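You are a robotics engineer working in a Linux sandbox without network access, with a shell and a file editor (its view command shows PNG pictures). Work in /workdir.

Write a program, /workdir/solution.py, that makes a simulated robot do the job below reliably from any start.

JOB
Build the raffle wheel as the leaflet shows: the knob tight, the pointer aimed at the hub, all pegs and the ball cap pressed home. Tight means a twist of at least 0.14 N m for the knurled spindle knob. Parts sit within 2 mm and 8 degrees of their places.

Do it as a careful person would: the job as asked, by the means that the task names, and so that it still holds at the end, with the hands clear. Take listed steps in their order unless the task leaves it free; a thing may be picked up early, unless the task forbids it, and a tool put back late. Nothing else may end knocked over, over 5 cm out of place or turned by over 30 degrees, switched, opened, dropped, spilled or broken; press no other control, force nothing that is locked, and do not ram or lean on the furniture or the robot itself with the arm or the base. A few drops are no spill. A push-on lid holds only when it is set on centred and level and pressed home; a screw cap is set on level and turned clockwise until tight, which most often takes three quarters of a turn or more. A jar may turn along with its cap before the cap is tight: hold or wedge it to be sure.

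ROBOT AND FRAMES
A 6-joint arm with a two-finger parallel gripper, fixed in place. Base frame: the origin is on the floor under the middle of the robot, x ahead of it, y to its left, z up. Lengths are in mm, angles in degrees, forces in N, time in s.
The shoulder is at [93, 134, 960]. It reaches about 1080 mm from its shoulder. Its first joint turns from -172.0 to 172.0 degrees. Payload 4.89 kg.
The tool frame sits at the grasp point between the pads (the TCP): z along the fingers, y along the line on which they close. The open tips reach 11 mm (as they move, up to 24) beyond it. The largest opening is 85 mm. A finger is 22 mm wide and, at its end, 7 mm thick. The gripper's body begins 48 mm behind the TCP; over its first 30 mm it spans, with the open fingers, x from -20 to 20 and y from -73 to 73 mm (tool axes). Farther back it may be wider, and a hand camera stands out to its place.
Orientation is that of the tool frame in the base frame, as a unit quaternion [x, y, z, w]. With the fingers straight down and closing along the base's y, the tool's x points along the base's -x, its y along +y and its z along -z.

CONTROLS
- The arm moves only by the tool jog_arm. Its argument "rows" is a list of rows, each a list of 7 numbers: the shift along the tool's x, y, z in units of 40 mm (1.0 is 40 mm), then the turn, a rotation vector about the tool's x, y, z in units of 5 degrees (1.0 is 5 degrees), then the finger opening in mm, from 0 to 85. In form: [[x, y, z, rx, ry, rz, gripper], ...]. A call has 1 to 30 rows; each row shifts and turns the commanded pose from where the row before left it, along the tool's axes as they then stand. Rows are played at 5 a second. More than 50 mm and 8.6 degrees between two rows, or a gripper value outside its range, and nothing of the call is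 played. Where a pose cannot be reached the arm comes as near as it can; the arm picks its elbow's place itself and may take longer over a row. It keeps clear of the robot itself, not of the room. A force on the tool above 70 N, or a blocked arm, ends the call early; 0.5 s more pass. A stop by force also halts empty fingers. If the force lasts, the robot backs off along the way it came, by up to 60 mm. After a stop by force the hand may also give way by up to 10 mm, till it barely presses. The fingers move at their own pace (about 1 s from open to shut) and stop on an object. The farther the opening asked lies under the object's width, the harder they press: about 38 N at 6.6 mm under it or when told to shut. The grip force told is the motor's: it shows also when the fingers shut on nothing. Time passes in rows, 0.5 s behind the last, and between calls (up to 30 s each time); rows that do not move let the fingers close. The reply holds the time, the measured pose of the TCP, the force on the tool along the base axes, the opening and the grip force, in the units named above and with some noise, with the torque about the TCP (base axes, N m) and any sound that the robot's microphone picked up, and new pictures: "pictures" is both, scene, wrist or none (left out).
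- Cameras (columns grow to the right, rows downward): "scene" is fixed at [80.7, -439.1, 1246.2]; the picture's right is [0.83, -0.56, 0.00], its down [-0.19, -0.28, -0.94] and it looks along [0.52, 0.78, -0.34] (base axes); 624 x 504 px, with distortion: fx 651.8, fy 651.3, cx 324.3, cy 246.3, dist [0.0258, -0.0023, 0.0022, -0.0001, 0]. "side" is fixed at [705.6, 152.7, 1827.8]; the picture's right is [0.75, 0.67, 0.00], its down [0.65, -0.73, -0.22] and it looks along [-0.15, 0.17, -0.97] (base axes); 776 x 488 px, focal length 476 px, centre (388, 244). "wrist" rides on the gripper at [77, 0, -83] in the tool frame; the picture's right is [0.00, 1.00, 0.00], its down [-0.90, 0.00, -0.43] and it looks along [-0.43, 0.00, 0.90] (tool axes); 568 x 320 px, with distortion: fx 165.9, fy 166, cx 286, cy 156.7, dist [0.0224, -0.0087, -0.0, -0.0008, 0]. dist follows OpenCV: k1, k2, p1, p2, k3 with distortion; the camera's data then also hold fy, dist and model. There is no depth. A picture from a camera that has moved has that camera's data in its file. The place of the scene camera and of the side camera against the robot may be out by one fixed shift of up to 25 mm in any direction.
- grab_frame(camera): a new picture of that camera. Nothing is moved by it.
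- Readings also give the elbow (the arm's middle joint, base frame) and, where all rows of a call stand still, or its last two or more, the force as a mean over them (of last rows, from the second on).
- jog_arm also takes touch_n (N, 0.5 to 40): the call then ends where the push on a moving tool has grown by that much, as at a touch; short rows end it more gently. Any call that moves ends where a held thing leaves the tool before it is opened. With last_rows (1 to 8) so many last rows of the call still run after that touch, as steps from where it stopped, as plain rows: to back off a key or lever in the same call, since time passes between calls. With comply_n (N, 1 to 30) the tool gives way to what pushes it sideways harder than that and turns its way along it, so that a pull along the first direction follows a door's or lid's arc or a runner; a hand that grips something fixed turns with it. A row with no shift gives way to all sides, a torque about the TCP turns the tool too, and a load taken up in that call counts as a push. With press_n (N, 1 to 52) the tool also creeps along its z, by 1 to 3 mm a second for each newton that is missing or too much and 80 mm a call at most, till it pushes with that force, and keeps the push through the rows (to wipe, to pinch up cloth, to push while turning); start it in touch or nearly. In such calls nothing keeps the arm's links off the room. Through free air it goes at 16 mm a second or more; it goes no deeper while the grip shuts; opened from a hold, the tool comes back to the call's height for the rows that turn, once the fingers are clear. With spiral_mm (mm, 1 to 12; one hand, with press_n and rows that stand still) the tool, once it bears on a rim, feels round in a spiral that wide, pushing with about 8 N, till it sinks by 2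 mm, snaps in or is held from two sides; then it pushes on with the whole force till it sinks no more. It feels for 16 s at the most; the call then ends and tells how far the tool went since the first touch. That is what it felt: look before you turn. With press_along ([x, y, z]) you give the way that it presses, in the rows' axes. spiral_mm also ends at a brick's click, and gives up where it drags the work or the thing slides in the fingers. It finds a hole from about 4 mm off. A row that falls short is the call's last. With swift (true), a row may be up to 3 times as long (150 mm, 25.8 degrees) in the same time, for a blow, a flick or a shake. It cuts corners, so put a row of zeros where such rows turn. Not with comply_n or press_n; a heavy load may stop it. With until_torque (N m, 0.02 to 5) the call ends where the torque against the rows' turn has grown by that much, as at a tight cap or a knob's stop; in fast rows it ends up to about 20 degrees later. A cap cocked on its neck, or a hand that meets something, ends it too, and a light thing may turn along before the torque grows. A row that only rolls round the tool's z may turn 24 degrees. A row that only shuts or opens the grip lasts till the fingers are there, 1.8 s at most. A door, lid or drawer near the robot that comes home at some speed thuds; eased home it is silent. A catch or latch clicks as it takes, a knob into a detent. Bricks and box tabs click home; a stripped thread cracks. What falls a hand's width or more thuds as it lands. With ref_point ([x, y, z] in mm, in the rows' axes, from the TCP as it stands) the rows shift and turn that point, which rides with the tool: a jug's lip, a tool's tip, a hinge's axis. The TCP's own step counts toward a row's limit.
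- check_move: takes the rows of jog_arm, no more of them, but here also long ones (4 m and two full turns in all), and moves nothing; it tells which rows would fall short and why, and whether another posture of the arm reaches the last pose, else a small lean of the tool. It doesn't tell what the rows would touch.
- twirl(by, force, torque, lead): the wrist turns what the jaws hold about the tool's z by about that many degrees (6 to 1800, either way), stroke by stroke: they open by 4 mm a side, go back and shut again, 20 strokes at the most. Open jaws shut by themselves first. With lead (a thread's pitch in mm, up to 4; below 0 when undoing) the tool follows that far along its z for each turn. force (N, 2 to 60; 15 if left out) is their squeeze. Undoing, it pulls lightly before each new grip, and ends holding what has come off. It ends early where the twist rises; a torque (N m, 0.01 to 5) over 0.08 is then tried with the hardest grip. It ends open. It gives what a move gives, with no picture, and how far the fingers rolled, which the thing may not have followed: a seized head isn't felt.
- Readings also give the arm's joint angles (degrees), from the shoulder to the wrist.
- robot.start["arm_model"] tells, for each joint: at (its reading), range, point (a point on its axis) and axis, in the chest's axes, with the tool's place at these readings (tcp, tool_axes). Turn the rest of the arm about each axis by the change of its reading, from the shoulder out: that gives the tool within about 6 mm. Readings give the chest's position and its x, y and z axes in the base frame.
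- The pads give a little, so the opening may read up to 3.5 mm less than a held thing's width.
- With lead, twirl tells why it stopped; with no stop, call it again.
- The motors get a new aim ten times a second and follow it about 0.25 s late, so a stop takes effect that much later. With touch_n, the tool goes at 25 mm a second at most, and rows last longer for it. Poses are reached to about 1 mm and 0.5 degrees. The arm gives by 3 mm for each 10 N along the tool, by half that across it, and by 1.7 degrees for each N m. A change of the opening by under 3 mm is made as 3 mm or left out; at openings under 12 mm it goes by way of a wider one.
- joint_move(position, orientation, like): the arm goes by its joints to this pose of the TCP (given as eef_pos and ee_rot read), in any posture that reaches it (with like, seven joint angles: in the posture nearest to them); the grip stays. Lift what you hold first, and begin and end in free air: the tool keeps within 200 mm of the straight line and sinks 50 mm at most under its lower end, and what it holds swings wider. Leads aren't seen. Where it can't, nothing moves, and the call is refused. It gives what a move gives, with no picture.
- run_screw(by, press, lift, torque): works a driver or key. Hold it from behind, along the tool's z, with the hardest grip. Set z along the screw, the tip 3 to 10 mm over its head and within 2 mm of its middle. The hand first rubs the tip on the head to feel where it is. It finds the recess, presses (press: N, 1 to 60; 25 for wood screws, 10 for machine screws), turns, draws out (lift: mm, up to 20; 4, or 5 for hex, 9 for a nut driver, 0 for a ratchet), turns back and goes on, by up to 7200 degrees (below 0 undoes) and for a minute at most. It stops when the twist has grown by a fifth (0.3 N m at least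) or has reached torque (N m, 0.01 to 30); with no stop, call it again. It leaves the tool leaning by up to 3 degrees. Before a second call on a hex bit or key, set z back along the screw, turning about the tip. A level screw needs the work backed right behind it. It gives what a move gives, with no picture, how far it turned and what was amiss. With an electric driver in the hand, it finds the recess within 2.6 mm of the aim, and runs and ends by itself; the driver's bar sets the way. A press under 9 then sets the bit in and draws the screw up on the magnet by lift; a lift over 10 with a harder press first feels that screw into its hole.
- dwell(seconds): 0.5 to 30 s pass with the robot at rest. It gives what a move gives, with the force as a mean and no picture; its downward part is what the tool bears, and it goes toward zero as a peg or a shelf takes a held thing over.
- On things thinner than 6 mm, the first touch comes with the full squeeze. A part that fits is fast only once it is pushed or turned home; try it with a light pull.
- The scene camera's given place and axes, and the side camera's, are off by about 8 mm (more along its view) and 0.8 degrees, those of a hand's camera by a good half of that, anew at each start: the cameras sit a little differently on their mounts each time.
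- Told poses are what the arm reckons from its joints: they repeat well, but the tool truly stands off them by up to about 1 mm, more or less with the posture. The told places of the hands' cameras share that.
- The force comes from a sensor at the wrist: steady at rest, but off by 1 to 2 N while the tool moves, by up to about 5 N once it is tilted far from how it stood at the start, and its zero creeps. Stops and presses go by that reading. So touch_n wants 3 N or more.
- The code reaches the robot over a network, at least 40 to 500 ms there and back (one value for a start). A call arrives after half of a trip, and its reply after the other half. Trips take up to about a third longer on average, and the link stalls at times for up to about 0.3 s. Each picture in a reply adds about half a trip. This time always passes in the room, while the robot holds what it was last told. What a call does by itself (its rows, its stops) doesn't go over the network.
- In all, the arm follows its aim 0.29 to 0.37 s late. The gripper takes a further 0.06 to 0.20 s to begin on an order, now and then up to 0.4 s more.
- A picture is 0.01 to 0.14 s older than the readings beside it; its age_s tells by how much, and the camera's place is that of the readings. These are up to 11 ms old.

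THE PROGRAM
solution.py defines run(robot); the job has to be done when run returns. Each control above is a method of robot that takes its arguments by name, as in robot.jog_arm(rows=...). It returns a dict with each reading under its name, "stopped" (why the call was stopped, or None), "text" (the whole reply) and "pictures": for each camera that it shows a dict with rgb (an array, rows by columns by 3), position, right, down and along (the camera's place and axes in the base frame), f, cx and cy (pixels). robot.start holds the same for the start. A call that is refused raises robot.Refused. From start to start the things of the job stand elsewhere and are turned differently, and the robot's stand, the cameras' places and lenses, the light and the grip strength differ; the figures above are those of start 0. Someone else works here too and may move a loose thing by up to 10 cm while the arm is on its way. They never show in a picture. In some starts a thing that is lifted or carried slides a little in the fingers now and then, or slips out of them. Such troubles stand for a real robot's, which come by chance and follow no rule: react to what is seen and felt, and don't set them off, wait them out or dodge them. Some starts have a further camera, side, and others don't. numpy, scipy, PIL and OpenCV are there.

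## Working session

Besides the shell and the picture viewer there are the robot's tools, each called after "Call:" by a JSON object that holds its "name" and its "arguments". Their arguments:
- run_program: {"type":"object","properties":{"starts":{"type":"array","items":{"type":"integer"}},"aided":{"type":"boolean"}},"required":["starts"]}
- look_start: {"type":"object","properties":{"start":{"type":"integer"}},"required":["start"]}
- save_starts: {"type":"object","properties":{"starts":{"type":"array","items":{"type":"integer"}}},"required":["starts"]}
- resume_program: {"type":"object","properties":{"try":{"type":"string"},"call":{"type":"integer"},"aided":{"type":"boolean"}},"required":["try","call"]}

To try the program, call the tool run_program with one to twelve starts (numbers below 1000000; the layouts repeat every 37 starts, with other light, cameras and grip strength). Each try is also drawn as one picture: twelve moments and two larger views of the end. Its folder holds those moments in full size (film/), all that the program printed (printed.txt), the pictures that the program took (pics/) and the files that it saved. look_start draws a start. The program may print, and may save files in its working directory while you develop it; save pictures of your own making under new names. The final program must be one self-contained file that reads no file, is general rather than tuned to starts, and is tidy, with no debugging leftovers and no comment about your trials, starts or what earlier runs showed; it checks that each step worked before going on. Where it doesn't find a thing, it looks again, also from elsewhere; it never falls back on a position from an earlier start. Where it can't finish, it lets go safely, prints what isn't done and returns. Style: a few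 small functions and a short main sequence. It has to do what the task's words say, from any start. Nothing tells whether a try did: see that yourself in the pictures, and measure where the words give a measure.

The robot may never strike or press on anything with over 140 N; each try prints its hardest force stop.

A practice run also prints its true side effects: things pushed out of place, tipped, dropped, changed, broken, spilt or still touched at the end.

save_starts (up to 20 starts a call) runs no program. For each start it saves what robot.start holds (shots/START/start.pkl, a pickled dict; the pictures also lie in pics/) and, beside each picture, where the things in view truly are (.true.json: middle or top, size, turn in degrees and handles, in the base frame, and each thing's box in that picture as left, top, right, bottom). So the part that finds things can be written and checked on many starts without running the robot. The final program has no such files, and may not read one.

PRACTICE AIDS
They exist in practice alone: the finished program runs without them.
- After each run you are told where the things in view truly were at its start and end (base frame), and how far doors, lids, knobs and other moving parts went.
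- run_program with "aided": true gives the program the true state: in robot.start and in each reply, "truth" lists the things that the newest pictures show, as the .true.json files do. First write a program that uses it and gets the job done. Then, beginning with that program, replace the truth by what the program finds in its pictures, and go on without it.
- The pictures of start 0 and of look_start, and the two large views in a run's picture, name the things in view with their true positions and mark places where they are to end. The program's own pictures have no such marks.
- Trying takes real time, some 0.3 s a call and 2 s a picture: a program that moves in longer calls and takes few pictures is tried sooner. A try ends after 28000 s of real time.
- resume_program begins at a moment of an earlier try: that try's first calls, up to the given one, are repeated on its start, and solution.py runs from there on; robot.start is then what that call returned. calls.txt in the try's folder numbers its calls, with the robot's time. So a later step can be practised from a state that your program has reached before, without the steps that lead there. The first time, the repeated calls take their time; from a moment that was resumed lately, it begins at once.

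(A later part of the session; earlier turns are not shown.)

```bash
cd /workdir && cat src/f_bench.py src/g_survey.py
```

```text
# ---------------------------------------------------------------- keeping clear

CELL, MAP_REACH = 2, 1300
MAST = block(150, 170, 0, 2000, -300)  # the robot's own body, behind the arm


class Bench:
    """What is known of the table and of the things on it."""

    def __init__(self):
        self.table = 750.0  # a table's usual height, until it is measured
        self.leaflet = [block(MAP_REACH, MAP_REACH, 0, self.table + LEAFLET_TOP)]  # anywhere, until it is found
        self.things = []
        self.vacated = []  # places on the table where parts lay

    def all(self, kind):
        return [thing for thing in self.things if thing.kind == kind]

    def one(self, kind):
        return self.all(kind)[0]

    def steps_left(self):
        built = [thing.kind for thing in self.things if thing.built_in]
        return [kind for number, kind in enumerate(ORDER) if ORDER[:number].count(kind) >= built.count(kind)]

    def move(self, thing, motion):
        thing.pose = motion @ thing.pose
        for rider in self.things:
            if rider.on is thing:
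                self.move(rider, motion)

    def relief(self, without=None, wary=False):
        """A wary relief allows for things having been shifted since they were seen."""
        solids = [MAST] + self.leaflet + [solid for thing in self.things if thing is not without for solid in thing.solids]
        solids += [carry(base.pose, block(180, 105, 0, 82, 75)) for base in self.all("base") if wary]
        return Relief(self.table + 40 * wary, solids)


class Relief:
    """Height maps of the table top, in which everything is widened by a margin."""

    def __init__(self, table, solids):
        heights = np.full((2 * MAP_REACH // CELL,) * 2, table, np.float32)
        for solid in sorted(solids, key=lambda solid: solid[:, 2].max()):
            cv2.fillConvexPoly(heights, cv2.convexHull(self.cells(solid)), max(solid[:, 2].max(), table))
        self.maps = {margin: cv2.dilate(heights, cv2.getStructuringElement(cv2.MORPH_ELLIPSE, (margin + 1,) * 2))
                     for margin in (0, 2, 6, 12)}
        self.maps[50] = cv2.dilate(heights, np.ones((51, 51)))

    @staticmethod
    def cells(points):
        return ((points[..., :2] + MAP_REACH) / CELL + 0.5).clip(0, 2 * MAP_REACH // CELL - 1).astype(np.int32)

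    def height(self, points, margin):
        cells = self.cells(points)
        return self.maps[margin][cells[..., 1], cells[..., 0]]

    def depth(self, points, margin):
        """How deep the lowest of the points lies in anything."""
        return (self.height(points, margin) - points[..., 2]).max(-1)

    def check(self, tools, hand, margins):
        """For tool poses: the joint angles, and for each margin how deep hand or arm would be in anything."""
        tools = np.array(tools)
        joints, links = postures(tools)
        points = hand @ tools[:, :3, :3].transpose(0, 2, 1) + tools[:, None, :3, 3]
        return joints, np.maximum([self.depth(points, margin) for margin in margins], self.depth(links - 72 * UP, 50))

    def cost(self, tools, opening, headroom=0, held=None):
        """How cramped each tool pose is; infinite where it collides or, with that much headroom, is out of reach."""
        joints, depths = self.check(tools, hand_points(opening, held), (0, 2, 6, 12))
        above = postures(raised(np.array(tools), headroom))[0]
        stretched, folded = 30 - np.minimum(joints, above)[:, 2], np.maximum(joints, above)[:, 2] - 140
        cost = [100, 60, 15] @ (depths[1:] > 0) + 2 * np.maximum(stretched, folded).clip(0)
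        return np.where((depths[0] < 0) & (folded < 14), cost, np.inf), joints


@cache
def box_surface(box):
    grid = np.array(list(product(*(np.linspace(low, high, int((high - low) / 12) + 2) for low, high in box))))
    return grid[(grid[:, :, None] == np.array(box)).any((1, 2))]


def hand_points(opening, held=None):
    """Points over the surface of the hand and of what it holds, in the tool frame."""
    return np.vstack([box_surface(box) for box in hand_boxes(opening)] + (held.solids if held else []))


def arcs(start, goal):
    """Ways between two tool poses: turning either way round, and drawing in or straightening up on the way."""
    yaws = [heading(tool[:3, 1]) - 90 for tool in (start, goal)]
    leans = [turn_between(hand_pose(UP, yaw, 0), tool) for yaw, tool in zip(yaws, (start, goal))]
    inward = unit((SHOULDER - (start + goal)[:3, 3] / 2) * (1, 1, 0))
    short = wrap(yaws[1] - yaws[0])
    for draw, straighten, turn in product((0, 100, -100, 220, -220), (0, 1), (short, short - np.copysign(360, short))):
        swing = np.hypot(turn, norm(leans[1] - leans[0]) + straighten * 3 * max(map(norm, leans)))
        rows = int(max(np.hypot(norm((goal - start)[:3, 3]), 3.2 * draw) / 41, swing / 8.2)) + 1
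        yield [hand_pose(((1 - t) * start + t * goal)[:3, 3] + inward * draw * np.sin(np.pi * t), yaws[0] + t * turn, 0)
               @ pose(turn=((1 - t) * leans[0] + t * leans[1]) * (1 - straighten * np.sin(np.pi * t)))
               for t in np.linspace(0, 1, 2 * rows + 1)]


def travel(arm, bench, goal, settle=0, guarded=False):
    """Goes over everything to a pose and comes down on it, at least by settle; if guarded, a touch ends the descent."""
    relief, routes = bench.relief(wary=apart(arm.pose, goal) > 60), []
    hand = hand_points(max(arm.opening, arm.reply["width"]), arm.held)
    for path in map(np.array, sorted(arcs(arm.pose, raised(goal, settle)), key=len)):
        if routes and len(path) > min(routes, key=lambda route: route[0])[0]:
            break
        needed = path[:, 2, 3] + relief.check(path, hand, (12,))[1][0] + 12
        ramps = needed - 8 * np.maximum(np.abs(np.subtract.outer(*[range(len(path))] * 2)) - 3, 0)
        path[:, 2, 3] = np.maximum(path[:, 2, 3], ramps.max(1))
        joints = postures(path)[0][1:]
        joints = joints[np.isfinite(joints[:9, 0]).argmax():]  # the arm may begin just outside the range that is kept to
        if np.abs(np.diff(joints, axis=0, prepend=[arm.joints])).max() < 45:
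            routes.append((len(path) + max(needed.max() - bench.table - 160, 0) / 4, path))
    if not routes:
        raise Setback("there is no free way for the arm")
    path = min(routes, key=lambda route: route[0])[1]
    rise, fall = path[0, 2, 3] - arm.pose[2, 3], path[-1, 2, 3] - goal[2, 3]
    down = [raised(goal, height) for height in (fall, fall / 2, min(fall / 4, 3), 0) if fall > 2]
    over = [path[0]] * (2 if rise > 4 else 0) + list(path[2::2])
    if not (arm.follow(over) and arm.follow(down[1:], 5, touch_n=10) if guarded else arm.follow(over + down)):
        raise Setback(arm.reply["stopped"] or "the arm fell short")


def viewpoints(arm, bench, point, distance):
    """Tool poses that show a point just past the fingers, the steepest and nearest views first."""
    eye = np.array([77, 0, -83]) + distance * unit(np.array([-0.26, 0, 1]))
    choices = list(product(range(0, 360, 15), (10, -5, -17, -30, -42, -55)))
    tools = [hand_pose(point, yaw, lean) @ pose(-eye) for yaw, lean in choices]
    cost, joints = bench.relief(wary=True).cost(raised(np.array(tools), -10), arm.opening, 50)
    cost += [abs(lean + 17) for _, lean in choices] + 0.2 * np.nan_to_num(np.abs(joints - arm.joints).max(1))
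    return [tools[i] for i in np.argsort(cost) if cost[i] < np.inf]


def look_at(arm, bench, point, distance=230, choice=0):
    for inward, farther in ((0, 0), (0, 70), (100, 0), (200, 70)):
        tools = viewpoints(arm, bench, point + inward * unit((SHOULDER - point) * (1, 1, 0)), distance + farther)
        if tools:
            travel(arm, bench, tools[choice % len(tools)])
            break
    return arm.look()


# ---------------------------------------------------------------- looking round

def overview(arm, bench, bearing, radius):
    place = carry(level(SHOULDER * (1, 1, 0), bearing), (radius, 0, bench.table + LEAFLET_TOP + 40))
    travel(arm, bench, hand_pose(place, bearing + 90, -12))
    return arm.look()


def sweep(arm, bench, attempt):
    """Pictures from high up, along an arc over the base."""
    way = (bench.one("base").middle - SHOULDER)[:2]
    radius = np.clip(norm(way) - 50, 480, 700)
    bearings = heading(way) + np.degrees(np.linspace(-400, 400, 8) / radius) * (1 + 0.15 * (attempt % 3))
    if heading(arm.pose[:3, 3] - SHOULDER) > heading(way):
        bearings = bearings[::-1]
    return [overview(arm, bench, bearing, radius) for bearing in bearings]


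def locate(bench, views, kind, sure=0.45):
    """Finds the base, the wheel or the rack in the pictures and notes its place; tells whether it was found."""
    known = bench.all(kind)
    found = [fit(nearest_views(views, thing.middle), thing, FAR) for thing in known]
    if not found or found[0].score < 0.6:
        height = known[0].pose[2, 3] if known and known[0].on else bench.table
        others = [thing.solids[0] for thing in bench.things if thing.kind in LARGE[:LARGE.index(kind)]]
        found += find(views, kind, height, Relief(height, others), np.mean([view.pose[:3, 3] for view in views], 0), 750, 8)
    dbg(kind, np.array([t.score for t in found]))
    best = surest(found)
    if not best or best.score < sure:
        return False
    if known:
        bench.move(known[0], best.pose @ inv(known[0].pose))
    else:
        bench.things.append(best)
    return True


def locate_all(bench, views, kinds, sure=0.45):
    for kind in kinds:
        if not locate(bench, views, kind, sure):
            raise Setback(f"the {kind} was not found")


def views_round(arm, bench, point, count):
    """Pictures of a point from sides as unlike as the arm can reach."""
    tools = viewpoints(arm, bench, point, 220) + viewpoints(arm, bench, point, 270)
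    chosen = tools[:1]
    for _ in tools[1:count]:
        chosen.append(max(tools, key=lambda tool: min(norm(turn_between(tool, other)) + 100 * norm((tool - other)[:3, 2])
                                                      for other in chosen)))
    views = []
    for tool in sorted(chosen, key=lambda tool: -arm.joints[5] * postures(tool[None])[0][0, 5]):
        travel(arm, bench, tool)
        views.append(arm.look())
    return views or [look_at(arm, bench, point)]


def place_camera(arm, views):
    """Measures roughly where the camera sits, from the open fingers, which stand out in the mean of the pictures."""
    blend = copy(views[0])
    blend.rgb, blend.clear, blend.pose = np.mean([view.rgb for view in views], 0), np.ones_like(blend.clear), arm.mount
    starts = [Thing("fingers", pose(shift)) for shift in product((-5, 0, 5), repeat=3)]
    fingers = surest(fit([blend], start, FAR, (20, 20, 20, FIXED, FIXED, FIXED)) for start in starts)
    dbg("fingers", fingers.score, -fingers.pose[:3, 3] @ arm.mount[:3, :3])
    if fingers.score > 0.5:
        arm.errors[:3] = -fingers.pose[:3, 3] @ arm.mount[:3, :3]
    return [view.correct(arm.errors) for view in views]


def calibrate(arm, bench):
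    """Measures the errors of camera and joints, and the table's height, from pictures of the lying wheel."""
    wheel, spread = bench.one("wheel"), np.repeat((40, 6, 2.5), (3, 3, 4))
    views = views_round(arm, bench, wheel.middle, 8)
    locate_all(bench, views[-1:], ["wheel"], sure=0.35)

    def motion(guess):
        return about(wheel.middle, np.r_[guess[10:13], 0, 0, guess[13]])

    def gaps(guess, matches):
        pixels = [misfit(view.correct(guess[:10]), matched, motion(guess)) for view, matched in zip(views, matches)]
        return np.concatenate(pixels + 30 * [guess[:10] / spread])

    for reach in (7, 4, 2.5, 1.5, 1.2):
        matches = [match(view.correct(arm.errors), wheel, reach) for view in views]
        best = least_squares(gaps, np.r_[arm.errors, np.zeros(4)], loss="soft_l1", f_scale=reach / 6, args=[matches]).x
        arm.errors, wheel.pose = best[:10], motion(best) @ wheel.pose
    dbg("cal", arm.errors.round(2), wheel.pose[2, 3], [round(float(fit([view], wheel, ()).score), 2) for view in views])
    if fit(views, wheel, ()).score < 0.7:
        arm.errors = np.zeros(10)
        raise Setback("the pictures of the wheel do not agree")
    bench.table = bench.one("base").pose[2, 3] = wheel.pose[2, 3]


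def get_bearings(arm, bench, attempt):
    """Finds base, wheel and leaflet, beginning where the scene camera looks, and calibrates the hand camera."""
    scene = arm.robot.start["pictures"]["scene"]
    eye, along = np.array(scene["position"]), np.array(scene["along"])
    aim = heading(eye + along * (bench.table - eye[2]) / along[2] - SHOULDER)
    bench.things = []
    if not any(locate(bench, [overview(arm, bench, aim + offset + 7 * attempt, 520)], "base")
               for offset in (0, 20, -20, 40, -40, 60, -60, 80, -80)):
        raise Setback("the base was not found")
    views = place_camera(arm, sweep(arm, bench, attempt))
    locate_all(bench, views, ("base", "wheel"), sure=0.2)
    bench.leaflet = find_leaflet(views, bench.table)
    calibrate(arm, bench)


def standing_pegs(views, holder, holes):
    """A peg for each hole, the surest first."""
    pegs = []
    for hole in holes:
        peg = Thing("peg", holder.pose @ pose(hole - SHANK * UP), on=holder)
        near = nearest_views(views, peg.middle)
        peg = fit(near, peg, (2, 1.5), SLIDING)
        pegs.append(replace(peg, score=peg.score - 0.3 * (holder.kind == "rack" and stands_out(near, peg) < 0.1)))
    dbg("standing", holder.kind, np.sort([peg.score for peg in pegs]))
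    return sorted(pegs, key=lambda peg: -peg.score)


def note_threaded_part(bench, views, kind):
    """A part that slipped from the fingers may have fallen onto its pin, and even home."""
    base = bench.one("base")
    home = base.pose @ pose(SEATS[kind])
    part = surest(fit(views, Thing(kind, raised(home, height)), NEAR, (1, 1, 5, FIXED, FIXED, 5)) for height in range(0, 50, 4))
    dbg("threaded", kind, part.score, stands_out(views, part), (part.pose - home)[:3, 3])
    if part.score > 0.55 and (kind in LARGE or stands_out(views, part) > 0.1) and apart(part.pose, home) < 4:
        is_home = part.foot < home[2, 3] + 2 and kind not in ("knob", "cap")
        bench.things = [thing for thing in bench.things if thing.kind != kind] + [replace(part, on=base if is_home else None)]


def note_loose_parts(bench, views):
    """Looks on the table, and on what stands on it, for the parts that are not accounted for."""
    large, ground = [bench.one(kind) for kind in LARGE], bench.relief()
    tops = [(bench.table, large[0].middle, 750)] + [(thing.solids[0][:, 2].max(), thing.middle, 200) for thing in large]
    for kind in ("collar", "pointer", "pillar", "knob", "washer", "cap", "peg"):  # the least mistakable first
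        missing = ORDER.count(kind) - len(bench.all(kind))
        found = [thing for height, middle, reach in tops if missing
                 for thing in find(views, kind, height, ground, middle, reach, 2 if reach < 300 else 4 + 2 * missing)]
        dbg(kind, missing, np.sort([t.score for t in found])[::-1][:missing + 2])
        for thing in sorted(found, key=lambda thing: -thing.score):
            alone = all(norm(thing.middle - other.middle) > 15 for other in bench.things)
            if alone and thing.score > 0.45 and len(bench.all(kind)) < ORDER.count(kind):
                bench.things.append(thing)


def survey(arm, bench, attempt):
    """Looks over the whole table, from other places at each attempt, and lists what is on it."""
    pegs_in, due = sum(peg.built_in for peg in bench.all("peg")), bench.steps_left()[0]
    views = sweep(arm, bench, attempt)
    locate_all(bench, views, ["base"])
    base = bench.one("base")
    close = views_round(arm, bench, base.middle, 3)
    locate_all(bench, close, ["base"])
    bench.things = [thing for thing in bench.things if thing.kind in LARGE or thing.on is base]
    if attempt and due != "peg":
        note_threaded_part(bench, close, due)
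    views += close
    locate_all(bench, views, ["wheel", "rack"])
    wheel, rack = bench.one("wheel"), bench.one("rack")
    row = heading(rack.middle - base.middle) + 25 * attempt
    for thing, radius, angles in ((base, 190, (90, 230, 290)), (rack, 150, (-144, -72, 0, 72, 144))):
        views += [look_at(arm, bench, carry(level(thing.middle, row + angle), (radius, 0, 0))) for angle in angles]
    bench.things += [peg for peg in standing_pegs(views, rack, RACK_HOLES) if peg.score > 0.45]
    bench.things += standing_pegs(views, wheel, WHEEL_HOLES)[:pegs_in]
    note_loose_parts(bench, views)
    dbg_bench(arm, bench)
```

```bash
cd /workdir && cat src/h_plan.py src/i_handle.py src/j_main.py
```

```text
# ---------------------------------------------------------------- choosing a grip

SLACKS = (12, 8, 5)  # by how much the open fingers are wider than the part, as far as there is room
CHANCE = np.random.default_rng(0)  # so that a second attempt differs from the first


@dataclass
class Plan:
    cost: float = np.inf
    grip: np.ndarray = None  # the tool's pose in the part's frame
    width: float = 0.0
    goal: np.ndarray = None  # where the part is taken


def cheapest(plans):
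    return min(plans, key=lambda plan: plan.cost, default=Plan())


def symmetry(kind):
    """The turns about its axis that leave a part as good as it was."""
    return [level(yaw=yaw) for yaw in range(0, 360, SYMMETRY.get(kind, 15))]


def holds(part):
    """Ways to hold a part: a penalty, the point on its axis, the room below that, the width, and the hand's yaws."""
    along, room, width, _ = GRIPS[part.kind]
    if not part.lying:
        yaws = heading(part.pose[:, 0]) + np.arange(0, 360, {"pointer": 180, "pillar": 90}.get(part.kind, 15))
        return [(0, along, room, width, yaws)]
    yaws, room = heading(part.pose[:, 2]) + np.array([0, 180]), min(room, width / 2 - 1.2)
    length = SOLIDS[part.kind][-1][:, 2].max()
    across = [(100 * (1 - share), share * along, room, width, yaws) for share in (1, 0.75, 0.45)]
    return across + [(80, length / 2, room, length, yaws + 90)]


def grasps(part, lean, along, room, width, yaws):
    """Tool poses that hold a part in the lowest corner of the pads."""
    sin, cos = abs(np.sin(np.radians(lean))), np.cos(np.radians(lean))
    inset = min(PAD, room / (2 * sin + 1e-9))
    in_pad = np.array([np.sign(lean) * (PAD - inset), 0, fingertip(width) - (room - inset * sin) / cos])
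    return np.array([hand_pose(carry(part.pose, UP * along), yaw, lean) @ pose(-in_pad) for yaw in yaws])


def awkwardness(relief, kind, width, tools):
    """Besides being cramped, a tool pose is awkward when it leans otherwise than suits the kind of part."""
    cost, joints = relief.cost(tools, width + min(SLACKS), 70)
    cost += 70 * np.abs(tools[:, 2, 0] + np.sin(np.radians(GRIPS[kind][3]))) + CHANCE.uniform(0, 6, len(tools))
    return np.where(tools[:, 2, 2] < -0.45, cost, np.inf), np.nan_to_num(joints)


def best_grip(arm, relief, part, goals, upright=False):
    """The easiest way to take a part to any of the goals."""
    best = Plan()
    for (penalty, along, room, width, yaws), lean in product(holds(part), [0] if upright else range(-45, 46, 15)):
        tools = grasps(part, lean, along, room, width, yaws)
        costs, joints = awkwardness(relief, part.kind, width, tools)
        costs += penalty + 0.1 * np.abs(joints - arm.joints).max(1)
        for pick in np.argsort(costs)[:2]:
            if costs[pick] < best.cost:
                grip = inv(part.pose) @ tools[pick]
                totals, ends = awkwardness(relief, part.kind, width, goals @ grip)
                totals = 1.5 * totals + costs[pick] + 0.1 * np.abs(ends - joints[pick]).max(1)
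                best = cheapest([best, Plan(totals.min(), grip, width, goals[totals.argmin()])])
    return best


def widest_opening(relief, tool, width):
    return width + max(SLACKS, key=lambda slack: (slack == min(SLACKS) or relief.depth(carry(tool, hand_points(width + slack)), 2) < 0, slack))


def homes(bench, kind):
    """What a kind is fitted to, and the poses on that in which it is home."""
    if kind != "peg":
        return bench.one("base"), pose(SEATS[kind]) @ symmetry(kind)
    wheel = bench.one("wheel")
    seats = [pose(hole - SHANK * UP) for hole in WHEEL_HOLES]
    empty = [seat for seat in seats if all(apart(peg.pose, wheel.pose @ seat) > 20 for peg in bench.all(kind) if peg.on is wheel)]
    return wheel, np.vstack([seat @ symmetry(kind) for seat in empty])


def best_stopover(arm, bench, part, goals):
    """The easiest way to lay a part where it can be taken to a goal; it rests where something lay before."""
    relief, best = bench.relief(without=part), Plan()
    for place, yaw in product([part.middle, *bench.vacated], range(0, 360, 45)):
        rest = level(place * (1, 1, 0), yaw) @ pose(-part.middle * (1, 1, 0)) @ part.pose
        resting = Thing(part.kind, raised(rest, bench.table - Thing(part.kind, rest).foot))
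        if not part.on and relief.depth(np.vstack(resting.solids), 12) < 1:
            plan = best_grip(arm, relief, part, resting.pose[None])
            if plan.cost < best.cost:
                plan.cost += best_grip(arm, relief, resting, goals, part.kind == "knob").cost
                best = cheapest([best, plan])
    return best


# ---------------------------------------------------------------- picking up and laying down

def hide_others(bench, view, thing):
    """Masks what stands higher than a thing's foot and nearer to the camera, or on it."""
    eye = view.pose[:3, 3]
    for other in bench.things:
        if other.on is thing or other not in (thing, thing.on) and norm(other.middle - eye) < norm(thing.middle - eye):
            for solid in other.solids:
                if solid[:, 2].max() > thing.solids[0][:, 2].max() - 3:
                    view.hide(solid)
    return view


def refresh(bench, views, thing, freedom=RESTING):
    """Measures a thing anew where it was last seen."""
    views = [hide_others(bench, view, thing) for view in views]
    found = surest(fit(views, thing, reaches, freedom) for reaches in (NEAR, FAR))
    dbg("  refresh", thing.kind, found.score, found.middle - thing.middle, turn_between(thing.pose, found.pose))
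    if min(found.score, fit(views[-1:], found, ()).score + 0.1) < 0.4:
        raise Setback(f"the {thing.kind} is not where it was")
    bench.move(thing, found.pose @ inv(thing.pose))


def lower(arm, tool, force, stride):
    """Goes straight down to a pose, ending early at a touch; returns how far above the pose the tool is."""
    arm.glide(raised(tool, arm.pose[2, 3] - tool[2, 3] - 1.5), tool, stride=stride, touch_n=force)
    return arm.pose[2, 3] - tool[2, 3]


def reach_for(arm, bench, part, plan):
    """Brings the open fingers round a part, measuring its place on the way; beside a flat one they touch down."""
    arm.opening, views = widest_opening(bench.relief(without=part), part.pose @ plan.grip, plan.width), []
    turn = 20 if part.lying or part.kind in SYMMETRY else FIXED
    for height, play in ((70, FIXED), (25, 0.5)):
        travel(arm, bench, raised(part.pose @ plan.grip, height), settle=0 if views else 6)
        views.append(arm.look())
        refresh(bench, views, part, (20, 20, play, FIXED, FIXED, turn))
    tool, hand = part.pose @ plan.grip, hand_points(arm.opening)
    gap = carry(tool, hand)[:, 2].min() - part.foot
    depth = gap + 3 if gap < 4 else 0
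    if lower(arm, raised(tool, 5), 6, 5) > 2 or lower(arm, raised(tool, -depth), 4, 1.3) > depth + 2:
        raise Setback(f"the fingers met something on their way to the {part.kind}")
    if depth and arm.reply["stopped"]:
        dbg("  touched", carry(arm.pose, hand)[:, 2].min() - part.foot, part.foot - bench.table)
        part.pose = raised(part.pose, np.clip(carry(arm.pose, hand)[:, 2].min() - part.foot, -1.5, 1.5))
        refresh(bench, views, part, (20, 20, FIXED, FIXED, FIXED, turn))


def holding(arm):
    return arm.held is not None and abs(arm.reply["width"] - arm.held_width) < 4


def check_hold(arm):
    if not holding(arm):
        raise Setback(f"the {arm.held.kind} is not in the fingers")


def take_hold(arm, bench, part, plan):
    reach_for(arm, bench, part, plan)
    arm.fingers(0)
    arm.held = Thing(part.kind, pose(turn=turn_between(arm.pose, part.pose @ plan.grip) * (0, 1, 0)) @ inv(plan.grip))
    arm.held.pose[::2, 3] = (inv(arm.pose) @ part.pose)[::2, 3]  # across the pads the fingers centre and square it
    arm.taken_from, arm.held_width = part.pose, plan.width
    dbg("  grip", arm.reply["width"], arm.reply["force"], (arm.pose - part.pose @ plan.grip)[:3, 3])
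    check_hold(arm)


def pick_up(arm, bench, part, plan):
    take_hold(arm, bench, part, plan)
    bench.things.remove(part)
    if part.foot < bench.table + 3:
        bench.vacated.append(part.middle)
    if not arm.shift(UP * 16, stride=5, touch_n=18):
        raise Setback(f"the {part.kind} did not come along")


def let_go(arm, bench, placed=None):
    """Opens and rises; placed is the part as it now rests."""
    arm.fingers(max(widest_opening(bench.relief(), arm.pose, arm.held_width), arm.opening))
    arm.held = None
    bench.things += [placed] if placed else []
    arm.shift(UP * 8, UP * 30, stride=12)


def put_down(arm, bench, rest):
    tool = rest @ inv(arm.held.pose)
    travel(arm, bench, raised(tool, 14), settle=6)
    lower(arm, raised(tool, -1), 5, 2)
    check_hold(arm)
    let_go(arm, bench, Thing(arm.held.kind, rest))


# ---------------------------------------------------------------- building in

def look_past_load(arm):
    """Notes whether the part has slid in the fingers, and returns the picture with the part masked."""
    check_hold(arm)
    view = arm.look()
    from_hand = copy(view)
    from_hand.pose = inv(arm.pose) @ view.pose
    play, least = ((1.5, FIXED, 1.5, FIXED, FIXED, FIXED), 2.2) if arm.held.kind in SAG else ((1.5, FIXED, 1.5, FIXED, 3, FIXED), 1.2)
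    found = surest(fit([from_hand], arm.held, reaches, play) for reaches in (NEAR, FAR))
    before, after = (from_hand.project(np.vstack(thing.solids)) for thing in (arm.held, found))
    dbg("  in hand", fit([from_hand], arm.held, ()).score, found.score, norm(after - before, axis=1).mean(), found.middle - arm.held.middle, turn_between(np.eye(4), found.pose @ inv(arm.held.pose))[1])
    if norm(after - before, axis=1).mean() > least and found.score > max(fit([from_hand], arm.held, ()).score + 0.1, 0.4):
        dbg("  SLID")
        arm.held = found
    for solid in arm.held.solids:
        view.hide(carry(arm.pose, solid))
    return view


def vantage(arm, bench, tool, point):
    """A tool pose shifted sideways to where the camera looks most steeply on a point, past hand and load."""
    view = look_past_load(arm)
    shifts = level_grid((0, 0, 0), 200, 20).reshape(-1, 3)
    marks = carry(arm.pose @ inv(tool), point + circle(12, 0) - shifts[:, None])
    hidden = 1 - sample(view.clear, view.project(marks)).mean(1)
    aslant = norm((tool @ inv(arm.pose) @ view.pose)[:2, 3] + shifts[:, :2] - point[:2], axis=1)
    tools = [pose(shift) @ tool for shift in shifts]
    cost = bench.relief(wary=True).cost(tools, arm.reply["width"], 20, arm.held)[0]
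    return tools[np.argmin(cost + 3000 * hidden + aslant + 0.3 * norm(shifts, axis=1))]


def find_pin(bench, view, kind):
    """Measures the base by its outline, then more finely by the top of the spindle or the post."""
    base = bench.one("base")
    refresh(bench, [deepcopy(view)], base)
    pin = surest(fit([view], Thing(kind, pose(shift) @ base.pose), NEAR, SLIDING) for shift in level_grid((0, 0, 0), 1.5, 1.5).reshape(-1, 3))
    dbg("  pin", pin.score, (pin.pose - base.pose)[:3, 3])
    if pin.score > 0.35:
        bench.move(base, pin.pose @ inv(base.pose))


def line_up(arm, bench, holder, seat):
    """Measures the seat and holds the part just over it; returns the tool's pose for the part at home."""
    kind = arm.held.kind
    pin = None if kind == "peg" else "post" if SEATS[kind][0] else "spindle"
    entry = SOLIDS[pin][-1][:, 2].max() - seat[2, 3] if pin else SHANK  # how far up the part meets its seat

    def tool():
        return holder.pose @ seat @ inv(arm.held.pose)

    home = (holder.pose @ seat)[:3, 3]
    travel(arm, bench, vantage(arm, bench, raised(tool(), bench.table + 95 - home[2]), home + UP * entry), settle=6)
    view = look_past_load(arm)
    if pin:
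        find_pin(bench, view, pin)
    else:
        refresh(bench, [view], holder, ROCKING)
    travel(arm, bench, raised(tool(), entry + 8), settle=6, guarded=True)
    views = [view, look_past_load(arm)]
    if not pin:
        refresh(bench, views, holder, ROCKING)
    return tool()


def slides_on(arm, tool):
    """Lowers a loose part; the knob only goes as far as the thread lets it."""
    for force in (5, 9):
        short = lower(arm, raised(tool, -2), force + 3 * (arm.held.kind == "wheel"), 2.5)
        dbg("   slide", force, short - 2, arm.reply["force"])
        if short < (12 if arm.held.kind == "knob" else 4.2):
            return True
    return False


def press(arm, tool, limit, deepest):
    """Goes down step by step till the part snaps in or resists; returns how far it sank under load."""
    unloaded, heights, push = arm.reply["force"][2], [], 0
    while push < limit and arm.pose[2, 3] > tool[2, 3] + deepest and "snap" not in arm.heard and len(heights) < 25:
        if not arm.shift(-UP * np.clip((limit + 1 - push) / 4, 1.1, 2.5)):
            break
        push = arm.reply["force"][2] - unloaded
        heights += [arm.pose[2, 3]] * bool(heights or push > 1.8)
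        dbg("   press", limit, arm.pose[2, 3] - tool[2, 3], push, arm.heard)
    return np.ptp(heights or [0])


def sinks_in(arm, tool):
    """Tries a peg or the cap with a push that cannot slide it in the fingers; if it enters, it is pushed on."""
    arm.heard = ""
    arm.glide(raised(tool, SHANK + 1.8), raised(tool, SHANK - SAG[arm.held.kind] / 2), stride=3)
    if press(arm, tool, 8, -1) < 1.6 and arm.pose[2, 3] > tool[2, 3] + 2:
        return False
    press(arm, tool, 22, -SAG[arm.held.kind] - 1)
    return True


def press_home(arm, bench, part):
    """Presses on a part's top with the shut fingertips."""
    top = carry(part.pose, UP * SOLIDS[part.kind][-1][:, 2].max())
    choices = list(product(range(0, 360, 30), (0, 15)))
    tools = [hand_pose(top, yaw, lean) @ pose(-UP * fingertip(0)) for yaw, lean in choices]
    cost, joints = bench.relief(without=part).cost(tools, 0, 50)
    tool = tools[np.argmin(cost + [9 * lean for _, lean in choices] + 0.2 * np.nan_to_num(np.abs(joints - arm.joints).max(1)))]
    arm.opening = 0
    travel(arm, bench, raised(tool, 9), settle=6, guarded=True)
    press(arm, tool, 48, -SAG[part.kind] - 3)
    arm.shift(UP * 40, stride=10)
    if "snap" not in arm.heard:
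        raise Setback(f"the {part.kind} did not snap home")


def tighten(arm):
    for _ in range(6):
        arm.reply = arm.robot.twirl(by=720, force=15, torque=0.2, lead=1.25)
        dbg("   twirl", arm.reply["stopped"], arm.pose[:3, 3])
        if "torque asked" in str(arm.reply["stopped"]):
            return
    raise Setback("the knob did not get tight")


def feel_home(arm, bench, holder, seat):
    """Takes the held part home; where it catches, it is lifted off and tried a little to each side."""
    goes_home, step = (sinks_in, 1.2) if arm.held.kind in SAG else (slides_on, 0.6)
    for distance, angle in [(0, 0), *product([step], (0, 180, 60, 240, 120, 300))]:
        tool = line_up(arm, bench, holder, seat)
        height = arm.pose[2, 3]
        aim = pose(carry(level(yaw=heading(tool[:, 1]) + 90 + angle), (distance, 0, 0))) @ tool
        for drop in (3, 4.7):  # each step corrects the side error that the last one left
            arm.glide(raised(aim, height - drop - aim[2, 3]), stride=2)
        dbg("   aimed", ((arm.pose - aim) @ arm.held.pose)[:3, 3])
        is_home = goes_home(arm, aim)
        dbg("   try", distance, angle, is_home, ((arm.pose - aim) @ arm.held.pose)[:3, 3], arm.reply["force"])
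        check_hold(arm)
        if is_home:
            return
        arm.shift(UP * (height - arm.pose[2, 3]), stride=6)
    raise Setback(f"the {arm.held.kind} did not go home")


def confirm(arm, bench, part):
    """Looks whether a loose-fitting part sits on its pin, as the base may have been shifted at the last moment."""
    view = arm.look()
    seen, base = fit([view], part), fit([hide_others(bench, view, part.on)], part.on)
    dbg("  confirm", seen.score, base.score, (seen.pose - base.pose @ pose(SEATS[part.kind]))[:3, 3], turn_between(part.pose, seen.pose)[2])
    if min(seen.score, base.score) < 0.3 or apart(seen.pose, base.pose @ pose(SEATS[part.kind])) > 6:
        part.on = None
        raise Setback(f"the {part.kind} was not seen in its place")


def build_in(arm, bench, holder, seat):
    kind = arm.held.kind
    feel_home(arm, bench, holder, seat)
    if kind == "knob":
        tighten(arm)
    part = Thing(kind, holder.pose @ seat, on=holder)
    let_go(arm, bench, part)
    if kind in SAG and "snap" not in arm.heard:
        press_home(arm, bench, part)
    if kind not in ("knob", *SAG):
        confirm(arm, bench, part)


def make_room_for_pointer(arm, bench):
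    """Turns the wheel by a peg, if need be, till the pointer's tongue fits between two pegs."""
    base, wheel = bench.one("base"), bench.one("wheel")
    for _ in range(3):
        refresh(bench, [look_at(arm, bench, wheel.middle)], wheel, ROCKING)
        error = wrap(heading(base.pose[:, 0]) - heading(wheel.pose[:, 0]), 30)
        dbg("  wheel off by", error)
        if abs(error) < 7:
            return
        motion = about(wheel.middle, np.r_[0, 0, 0, 0, 0, error])
        peg = min(bench.all("peg"), key=lambda peg: abs(norm(peg.middle - SHOULDER) - 600))
        plan = best_grip(arm, bench.relief(without=peg), peg, motion @ peg.pose[None])
        if plan.cost < np.inf:
            reach_for(arm, bench, peg, plan)
            arm.fingers(plan.width + 2)
            arm.follow([motion @ arm.pose], 1.5, touch_n=8)
            arm.shift(UP * 40, stride=6)
            bench.move(wheel, motion)
    raise Setback("a peg stands in the pointer's way")


def advance(arm, bench, kind):
    """Builds in one part of a kind, or lays it where it can be gripped for that. Lying pegs get the easiest holes."""
    if kind == "pointer":
        make_room_for_pointer(arm, bench)
    holder, seats = homes(bench, kind)
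    loose = sorted((part for part in bench.all(kind) if not part.built_in), key=lambda part: (not part.lying, -part.score))
    for part in loose:
        plan = best_grip(arm, bench.relief(without=part), part, holder.pose @ seats, kind == "knob")
        dbg(kind, part.middle, part.lying, "cost", plan.cost)
        if plan.cost < np.inf:
            pick_up(arm, bench, part, plan)
            return build_in(arm, bench, holder, inv(holder.pose) @ plan.goal)
        plan = best_stopover(arm, bench, part, holder.pose @ seats)
        dbg(" stopover", plan.cost)
        if plan.cost < np.inf:
            pick_up(arm, bench, part, plan)
            return put_down(arm, bench, plan.goal)
    raise Setback(f"the {kind} cannot be gripped" if loose else f"no {kind} was found")


# ---------------------------------------------------------------- the job

def free_hand(arm, bench):
    """Lays down what the hand holds, and rises."""
    try:
        if holding(arm):
            return put_down(arm, bench, arm.taken_from)
    except Setback as setback:
        print(f"Could not lay the part down: {setback}")
    let_go(arm, bench)


def run(robot):
    arm, bench = Arm(robot), Bench()
    setbacks, surveyed = 0, False
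    while bench.steps_left() and setbacks < 4:
        try:
            if not arm.errors.all():
                get_bearings(arm, bench, setbacks)
            if not surveyed:
                survey(arm, bench, setbacks)
                surveyed = True
            advance(arm, bench, bench.steps_left()[0])
        except (Setback, robot.Refused) as setback:
            print(f"Setback: {setback}")
            dbg("SETBACK", setback)
            setbacks, surveyed = setbacks + 1, False
            free_hand(arm, bench)
    arm.shift(UP * 60)
    print(f"Not done: {', '.join(bench.steps_left())}" if bench.steps_left() else "The raffle wheel is built.")
```

```bash
cd /workdir && cat dev/ed.py dev/dv.py dev/rec.py dev/build.sh dev/dryjob.py dev/pegs.py dev/xres.py dev/summ.py
```

```text
import glob
def sub(key,old,new,count=1):
    p=glob.glob(f'/workdir/src/{key}_*')[0]; s=open(p).read(); assert old in s,(key,old); open(p,'w').write(s.replace(old,new) if count is None else s.replace(old,new,count))
def between(key,a,b,new):
    p=glob.glob(f'/workdir/src/{key}_*')[0]; s=open(p).read(); i=s.index(a); j=s.index(b,i+1) if b else len(s); open(p,'w').write(s[:i]+new+s[j:])
import sys,pickle,glob,json; sys.path.insert(0,'/workdir/dev')
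from sol import *
import sol
from mont import mont
np.set_printoptions(suppress=True,linewidth=200,precision=2)
MOUNT=pose((76.9,0,-83.03),(-20,-20,88.37))
class Fake:
    def __init__(s,start):
        T=pose(start['eef_pos'],Rotation.from_quat(start['ee_rot']).as_rotvec(degrees=True))@MOUNT
        s.start={**start,'pictures':{**start.get('pictures',{}),'wrist':dict(rgb=np.zeros((9,9,3)),f=1,cx=0,cy=0,position=T[:3,3],right=T[:3,0],down=T[:3,1],along=T[:3,2])}}
class Real:
    def __init__(s,start): s.start=start
def mkview(pic,reply,errors=np.zeros(10)):
    a=Arm(Fake(reply)); a.errors=np.array(errors,float); v=View(pic,a); v.tool=a.pose; return v
def start(n): return pickle.load(open(f'/workdir/shots/{n}/start.pkl','rb'))
def truth(n):
    out={}
    for f in glob.glob(f'/workdir/shots/{n%37}/pics/*.true.json'):
        for t in json.load(open(f))['things']: out[(t['name'],tuple(t['centre']))]=t
    return list(out.values())
def rec(run,n):
    f=open(f'/workdir/runs/{run:03d}_start{n}/rec.pkl','rb'); out=[]
    while True:
        try: e=pickle.load(f)
        except Exception: return out
        for p in e[2]['pictures'].values(): p['rgb']=cv2.imdecode(p['rgb'],1)
        out.append(e)
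def startno(run): return int(glob.glob(f'/workdir/runs/{run:03d}_*')[0].split('start')[-1])
def show(v,things=(),box=None,k=2,mask=True,pad=12):
    pts=[v.project(outline(v,t)[0]) for t in things]
    if isinstance(box,str):
        uv=np.vstack(pts); c=(uv.min(0)+uv.max(0))/2; r=(uv.max(0)-uv.min(0)).max()/2+pad; box=[*(c-r),*(c+r)]; k=k/(2*r)
    if box is None: box=[0,0,*v.rgb.shape[1::-1]]
    im=v.rgb[...,::-1].copy()
    if mask: im[...,0]+=(1-v.clear)*60
    M=np.array([[k,0,-box[0]*k],[0,k,-box[1]*k]],float)
    im=cv2.warpAffine(im,M,(int(round((box[2]-box[0])*k)),int(round((box[3]-box[1])*k))),flags=cv2.INTER_CUBIC).clip(0,255).astype(np.uint8)
    for t,uv in zip(things,pts):
        uv=(uv-box[:2])*k
        for p in uv.clip(-9,9999): cv2.circle(im,tuple(np.round(p).astype(int).tolist()),1 if k>3 else 0,(255,255,0),-1)
        if len(uv): cv2.putText(im,f'{t.kind[:3]}{t.score*100:.0f}',tuple(uv.max(0).clip(-99,9999).astype(int).tolist()),0,.4,(255,0,0),1)
    return im
S11=(3,8,11,12,15,18,20,21,24,30,33,36)
def views11(n):
    E,z=pickle.load(open('/workdir/dev/cal11.pkl','rb'))[n]; L=rec(11,n); V=[]
    for i,e in enumerate(L):
        if e[0]=='grab_frame': V.append(mkview(e[2]['pictures']['wrist'],L[i-1][2],E)); V[-1].truth=e[2]['truth']
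    return V,z+.5
KIND={'raffle wheel base':'base','brass thrust collar':'collar','number wheel':'wheel','blue fibre washer':'washer','green pillar':'pillar','brass pointer':'pointer','knurled spindle knob':'knob','wheel peg':'peg'}
def true_thing(t,dz=0):
    k=KIND.get(t['name'],'cap'); c=np.array(t['centre'],float); T=level([*c[:2],t['foot_top_z'][0]+dz],t['yaw'])
    if k=='base': T=T@pose((-25,0,0))
    if k=='pointer': T=T@pose((11.5,0,0))
    if k=='peg' and t['tilt']>45: T=T@pose((16.5,0,6),(0,-90,0))
    return Thing(k,T)
def load(run,n):
    E,z,leaf,things=pickle.load(open(f'/workdir/runs/{run:03d}_start{n}/bench.pkl','rb')); L=rec(run,n); V=[]; last=L[0][2]
    for i,e in enumerate(L):
        if e[0]=='grab_frame': v=mkview(e[2]['pictures']['wrist'],last,E); v.truth=e[2].get('truth'); v.stack=e[3]; v.i=i; V.append(v)
        else: last=e[2]
    return V,z,leaf,[Thing(*t[:2]) for t in things]
class Run:
    "a recorded run: state(i) is what the program believed when it made call i"
    def __init__(s,run,n):
        s.L=rec(run,n); s.mount=Arm(Real(s.L[0][2])).mount if run>17 and s.L[0][2].get('time_s')==0 else MOUNT; s.S={}; s.n=n; f=open(f'/workdir/runs/{run:03d}_start{n}/state.pkl','rb')
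        while True:
            try: e=pickle.load(f); s.S[e[0]]=e[1:]
            except Exception: break
    def arm(s,i):
        j=i
        while 'eef_pos' not in s.L[j][2]: j-=1
        a=Arm(Fake(s.L[j][2])); a.mount=s.mount; E,z,h,T=s.S[max(i,1)]; a.errors=E; a.held=h and Thing(*h); return a
    def bench(s,i):
        E,z,h,T=s.S[i]; b=Bench(); b.table=z; b.things=[Thing(*t[:3]) for t in T]
        for t,u in zip(b.things,T): t.on=None if u[3] is None else b.things[u[3]]
        return b
    def view(s,i): return View(s.L[i][2]['pictures']['wrist'],s.arm(i))
    def looks(s,*names): return [i for i,e in enumerate(s.L) if e[0]=='grab_frame' and all(n in e[3] for n in names)]
    def true(s,i,kind,near):
        return min((t for t in s.L[i][2]['truth'] if KIND.get(t['name'],'cap')==kind),key=lambda t:norm(np.array(t['centre'])-near),default=None)
def runs(run): return sorted(int(d.split('start')[-1]) for d in glob.glob(f'/workdir/runs/{run:03d}_*'))
def profile(v,T,r,z0,z1,k=12,step=2,gamma=1):
    "picture laid on the plane through T's z axis that faces the camera"
    z=T[:3,2]; x=unit(np.cross(z,T[:3,3]-v.pose[:3,3])); Z,X=np.meshgrid(np.arange(z1,z0,-1/k),np.arange(-r,r,1/k),indexing='ij')
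    im=sample(v.rgb,v.project(T[:3,3]+Z[...,None]*z+X[...,None]*x)).clip(0,255); im=np.ascontiguousarray((255*(im/255)**gamma).astype(np.uint8)[...,::-1])
    for h in range(int(np.ceil(z0/step))*step,z1,step):
        y=int((z1-h)*k); cv2.putText(im,str(h),(0,y+4),0,.38,(255,0,0))
        for u in range(-int(r/step)*step+step,r,step): im[y-1:y+1,int((u+r)*k)-1:int((u+r)*k)+1]=(255,0,0) if u else (0,0,255)
    return im


_run = run


def run(robot):
    import pickle, traceback, sys, time

    class Rec:
        def __init__(s):
            s.n = -1; s.t = 0; s.f = open('rec.pkl', 'wb'); s.start = robot.start; s.Refused = robot.Refused; s.g = open('state.pkl', 'wb')
            s.put('start', {}, robot.start)

        def put(s, name, k, r):
            s.n += 1; s.t = r.get('time_s', s.t); r = dict(r); r['pictures'] = {c: {**p, 'rgb': cv2.imencode('.png', p['rgb'])[1]} for c, p in (r.get('pictures') or {}).items()}
            pickle.dump((name, k, r, [f.name for f in traceback.extract_stack()[-9:-2]]), s.f); s.f.flush()

        def __getattr__(s, name):
            def call(**k):
                f = sys._getframe()
                while f and not {'arm', 'bench'} <= set(f.f_locals): f = f.f_back
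                if f:
                    a, b = f.f_locals['arm'], f.f_locals['bench']; T = b.things
                    pickle.dump((s.n + 1, a.errors, b.table, a.held and (a.held.kind, a.held.pose), [(t.kind, t.pose, t.score, T.index(t.on) if t.on in T else None) for t in T]), s.g); s.g.flush()
                r = getattr(robot, name)(**k); s.put(name, k, r); return r
            return call
    global dbg
    log = open('dbg.txt', 'w'); R = Rec()
    np.set_printoptions(suppress=True, precision=2, linewidth=200, legacy='1.25')
    def dbg(*a): print(f'[{R.n} {R.t:.0f}]', *[round(x, 2) if isinstance(x, float) else x for x in a], file=log, flush=True)
    try:
        _run(R)
    except Exception:
        traceback.print_exc(file=sys.stdout)
    print('cpu', round(time.process_time()))


def dbg_bench(arm, bench, count=[0]):
    import pickle
    data = (arm.errors, bench.table, bench.leaflet, [(t.kind, t.pose, t.score, t.on and t.on.kind) for t in bench.things])
    pickle.dump(data, open(f'bench{count[0] or ""}.pkl', 'wb')); count[0] += 1
#!/bin/bash
# build.sh [final|extra files...]; lines with dbg are dropped from the final build
cd /workdir; cat src/*.py > dev/sol.py
if [ "$1" = final ]; then grep -v dbg dev/sol.py > solution.py; else cat dev/sol.py "$@" dev/rec.py > solution.py; fi
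printf '\n\ndef dbg(*a): pass\ndbg_bench = dbg\n' >> dev/sol.py
"plans the whole job on recorded benches, with vision and contact stubbed"
import sys,time; sys.path.insert(0,'/workdir/dev')
from dry import *
def stub():
    def look(arm):
        p=dict(arm.robot.start['pictures']['wrist']); M=arm.pose@inv(Arm(arm.robot).pose)
        for k in ('right','down','along'): p[k]=M[:3,:3]@p[k]
        p['position']=carry(M,p['position']); arm.robot.t+=.4; return View(p,arm)
    Arm.look=look; sol.refresh=lambda *a:None; sol.holding=lambda arm:arm.held is not None; sol.tighten=sol.confirm=lambda *a:None
    sol.fit=lambda views,thing,*a,**k:thing
    sol.snaps_in=sol.slides_on=lambda arm,tool:arm.follow([tool],2.5)
    pu=sol.pick_up
    def pick(arm,bench,part,grip):
        t=part.pose@grip.grip; log.append(f"{part.kind[:3]}{'L' if part.lying else ''}{-np.degrees(np.arcsin(t[2,0])):.0f}"); pu(arm,bench,part,grip)
    sol.pick_up=pick
    sol.dbg=lambda *a: log.append(f"{'S' if a[0]==' stopover' else ''}({a[-1]:.0f})") if a[0]==' stopover' or a[0] in GRIPS else None
log=[]
def job(n,b):
    r=Dry(n%37); arm=Arm(r); log.clear(); t0=time.time()
    try:
        for _ in range(40):
            if b.steps_left(): advance(arm,b,b.steps_left()[0])
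    except Setback as e: log.append(f'SETBACK {e}')
    print(n,f't={r.t:.0f} cpu={time.time()-t0:.0f}',' '.join(log).replace(') ',')'),flush=True)
def bench(run,n,k=''):
    E,z,leaf,T=pickle.load(open(f'/workdir/runs/{run:03d}_start{n}/bench{k}.pkl','rb')); b=Bench(); b.table=z; b.leaflet=leaf
    b.things=[Thing(*t) for t in T]
    for t in b.things: t.on=t.on and b.one(t.on)
    return b
if __name__=='__main__':
    stub()
    if len(sys.argv)==1:
        for n,b in pickle.load(open('/tmp/b.pkl','rb')).items(): job(n,b)
    for a in sys.argv[1:]:
        for d in sorted(glob.glob(f'/workdir/runs/{a}/bench.pkl')):
            run,n=d.split('/')[-2].split('_start'); job(int(n),bench(int(run),int(n)))
"pegs.py run [start]: one line per push-fit attempt"
import sys,glob,re
for d in sorted(glob.glob(f'/workdir/runs/{int(sys.argv[1]):03d}_start{sys.argv[2] if len(sys.argv)>2 else "*"}')):
    print('==',d[-8:],end=''); lim=None; on=False
    for l in open(d+'/dbg.txt'):
        w=l.replace('[',' ').replace(']',' ').split()
        if 'cost' in w: on=w[2] in('peg','cap'); lim=None
        if not on: continue
        if 'cost' in w: print(f'\n{w[0]} t{w[1]} {w[2]} {"L" if "True" in w else "S"}',end=' ')
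        elif w[2]=='aimed': print(f'aim({float(w[3]):.1f},{float(w[4]):.1f})',end=' '); lim=None
        elif w[2]=='press':
            if w[3]!=lim: lim=w[3]; print(f'<{lim}>',end='')
            print(f'{float(w[4]):.1f}:{float(w[5]):.0f}'+('S' if 'snap' in l else ''),end=' ')
        elif w[2]=='SETBACK': print(' '.join(w[2:]),end=' ')
    print()
"xres.py run start call experiment.py : solution.py = program + restore(robot) with the state after that call + experiment"
import sys,os; sys.path.insert(0,'/workdir/dev')
from dv import *
run_,n,call=map(int,sys.argv[1:4]); R=Run(run_,n)
leaf=pickle.load(open(f'/workdir/runs/{run_:03d}_start{n}/bench.pkl','rb'))[2]
op=[e for e in R.L[:call+1] if e[0]=='jog_arm'][-1][1]['rows'][-1][6]
open('/tmp/restore.py','w').write(f'''

def restore(robot):
    import pickle
    (E, z, h, T), leaf, mount = pickle.loads({pickle.dumps((R.S[call+1],leaf,R.mount))!r})
    robot.start = robot.jog_arm(rows=[[0, 0, 0, 0, 0, 0, {op}]], pictures='both')
    arm, bench = Arm(robot), Bench(); arm.mount = mount
    arm.errors, arm.opening, arm.held = E, {op}, h and Thing(*h)
    arm.held_width = arm.reply['width']
    bench.table, bench.leaflet, bench.things = z, leaf, [Thing(*t[:3]) for t in T]
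    for t, u in zip(bench.things, T): t.on = None if u[3] is None else bench.things[u[3]]
    return arm, bench

''')
os.system(f'/workdir/dev/build.sh /tmp/restore.py {sys.argv[4]}')
import pickle,json,numpy as np,glob
for s in range(40):
    d=pickle.load(open(f'shots/{s}/start.pkl','rb'))
    th={}
    for f in glob.glob(f'shots/{s}/pics/*.true.json'):
        for t in json.load(open(f))['things']:
            th[(t['name'],tuple(t['centre']))]=t
    print('==',s,d['eef_pos'],d['ee_rot'],d['chest position'],d['joint angles'],list(d['pictures']), d['pictures']['scene']['position'])
    pegs=[t for t in th.values() if t['name']=='wheel peg']
    print('   pegs',len(pegs),'standing',sum(t['tilt']<10 for t in pegs))
    for t in th.values():
        if t['name']!='wheel peg': print('   ',t['name'],t['centre'],t['size'],t['yaw'],t['tilt'],t['foot_top_z'], {k:v for k,v in t.items() if k not in('name','centre','size','yaw','tilt','foot_top_z','box')})
```

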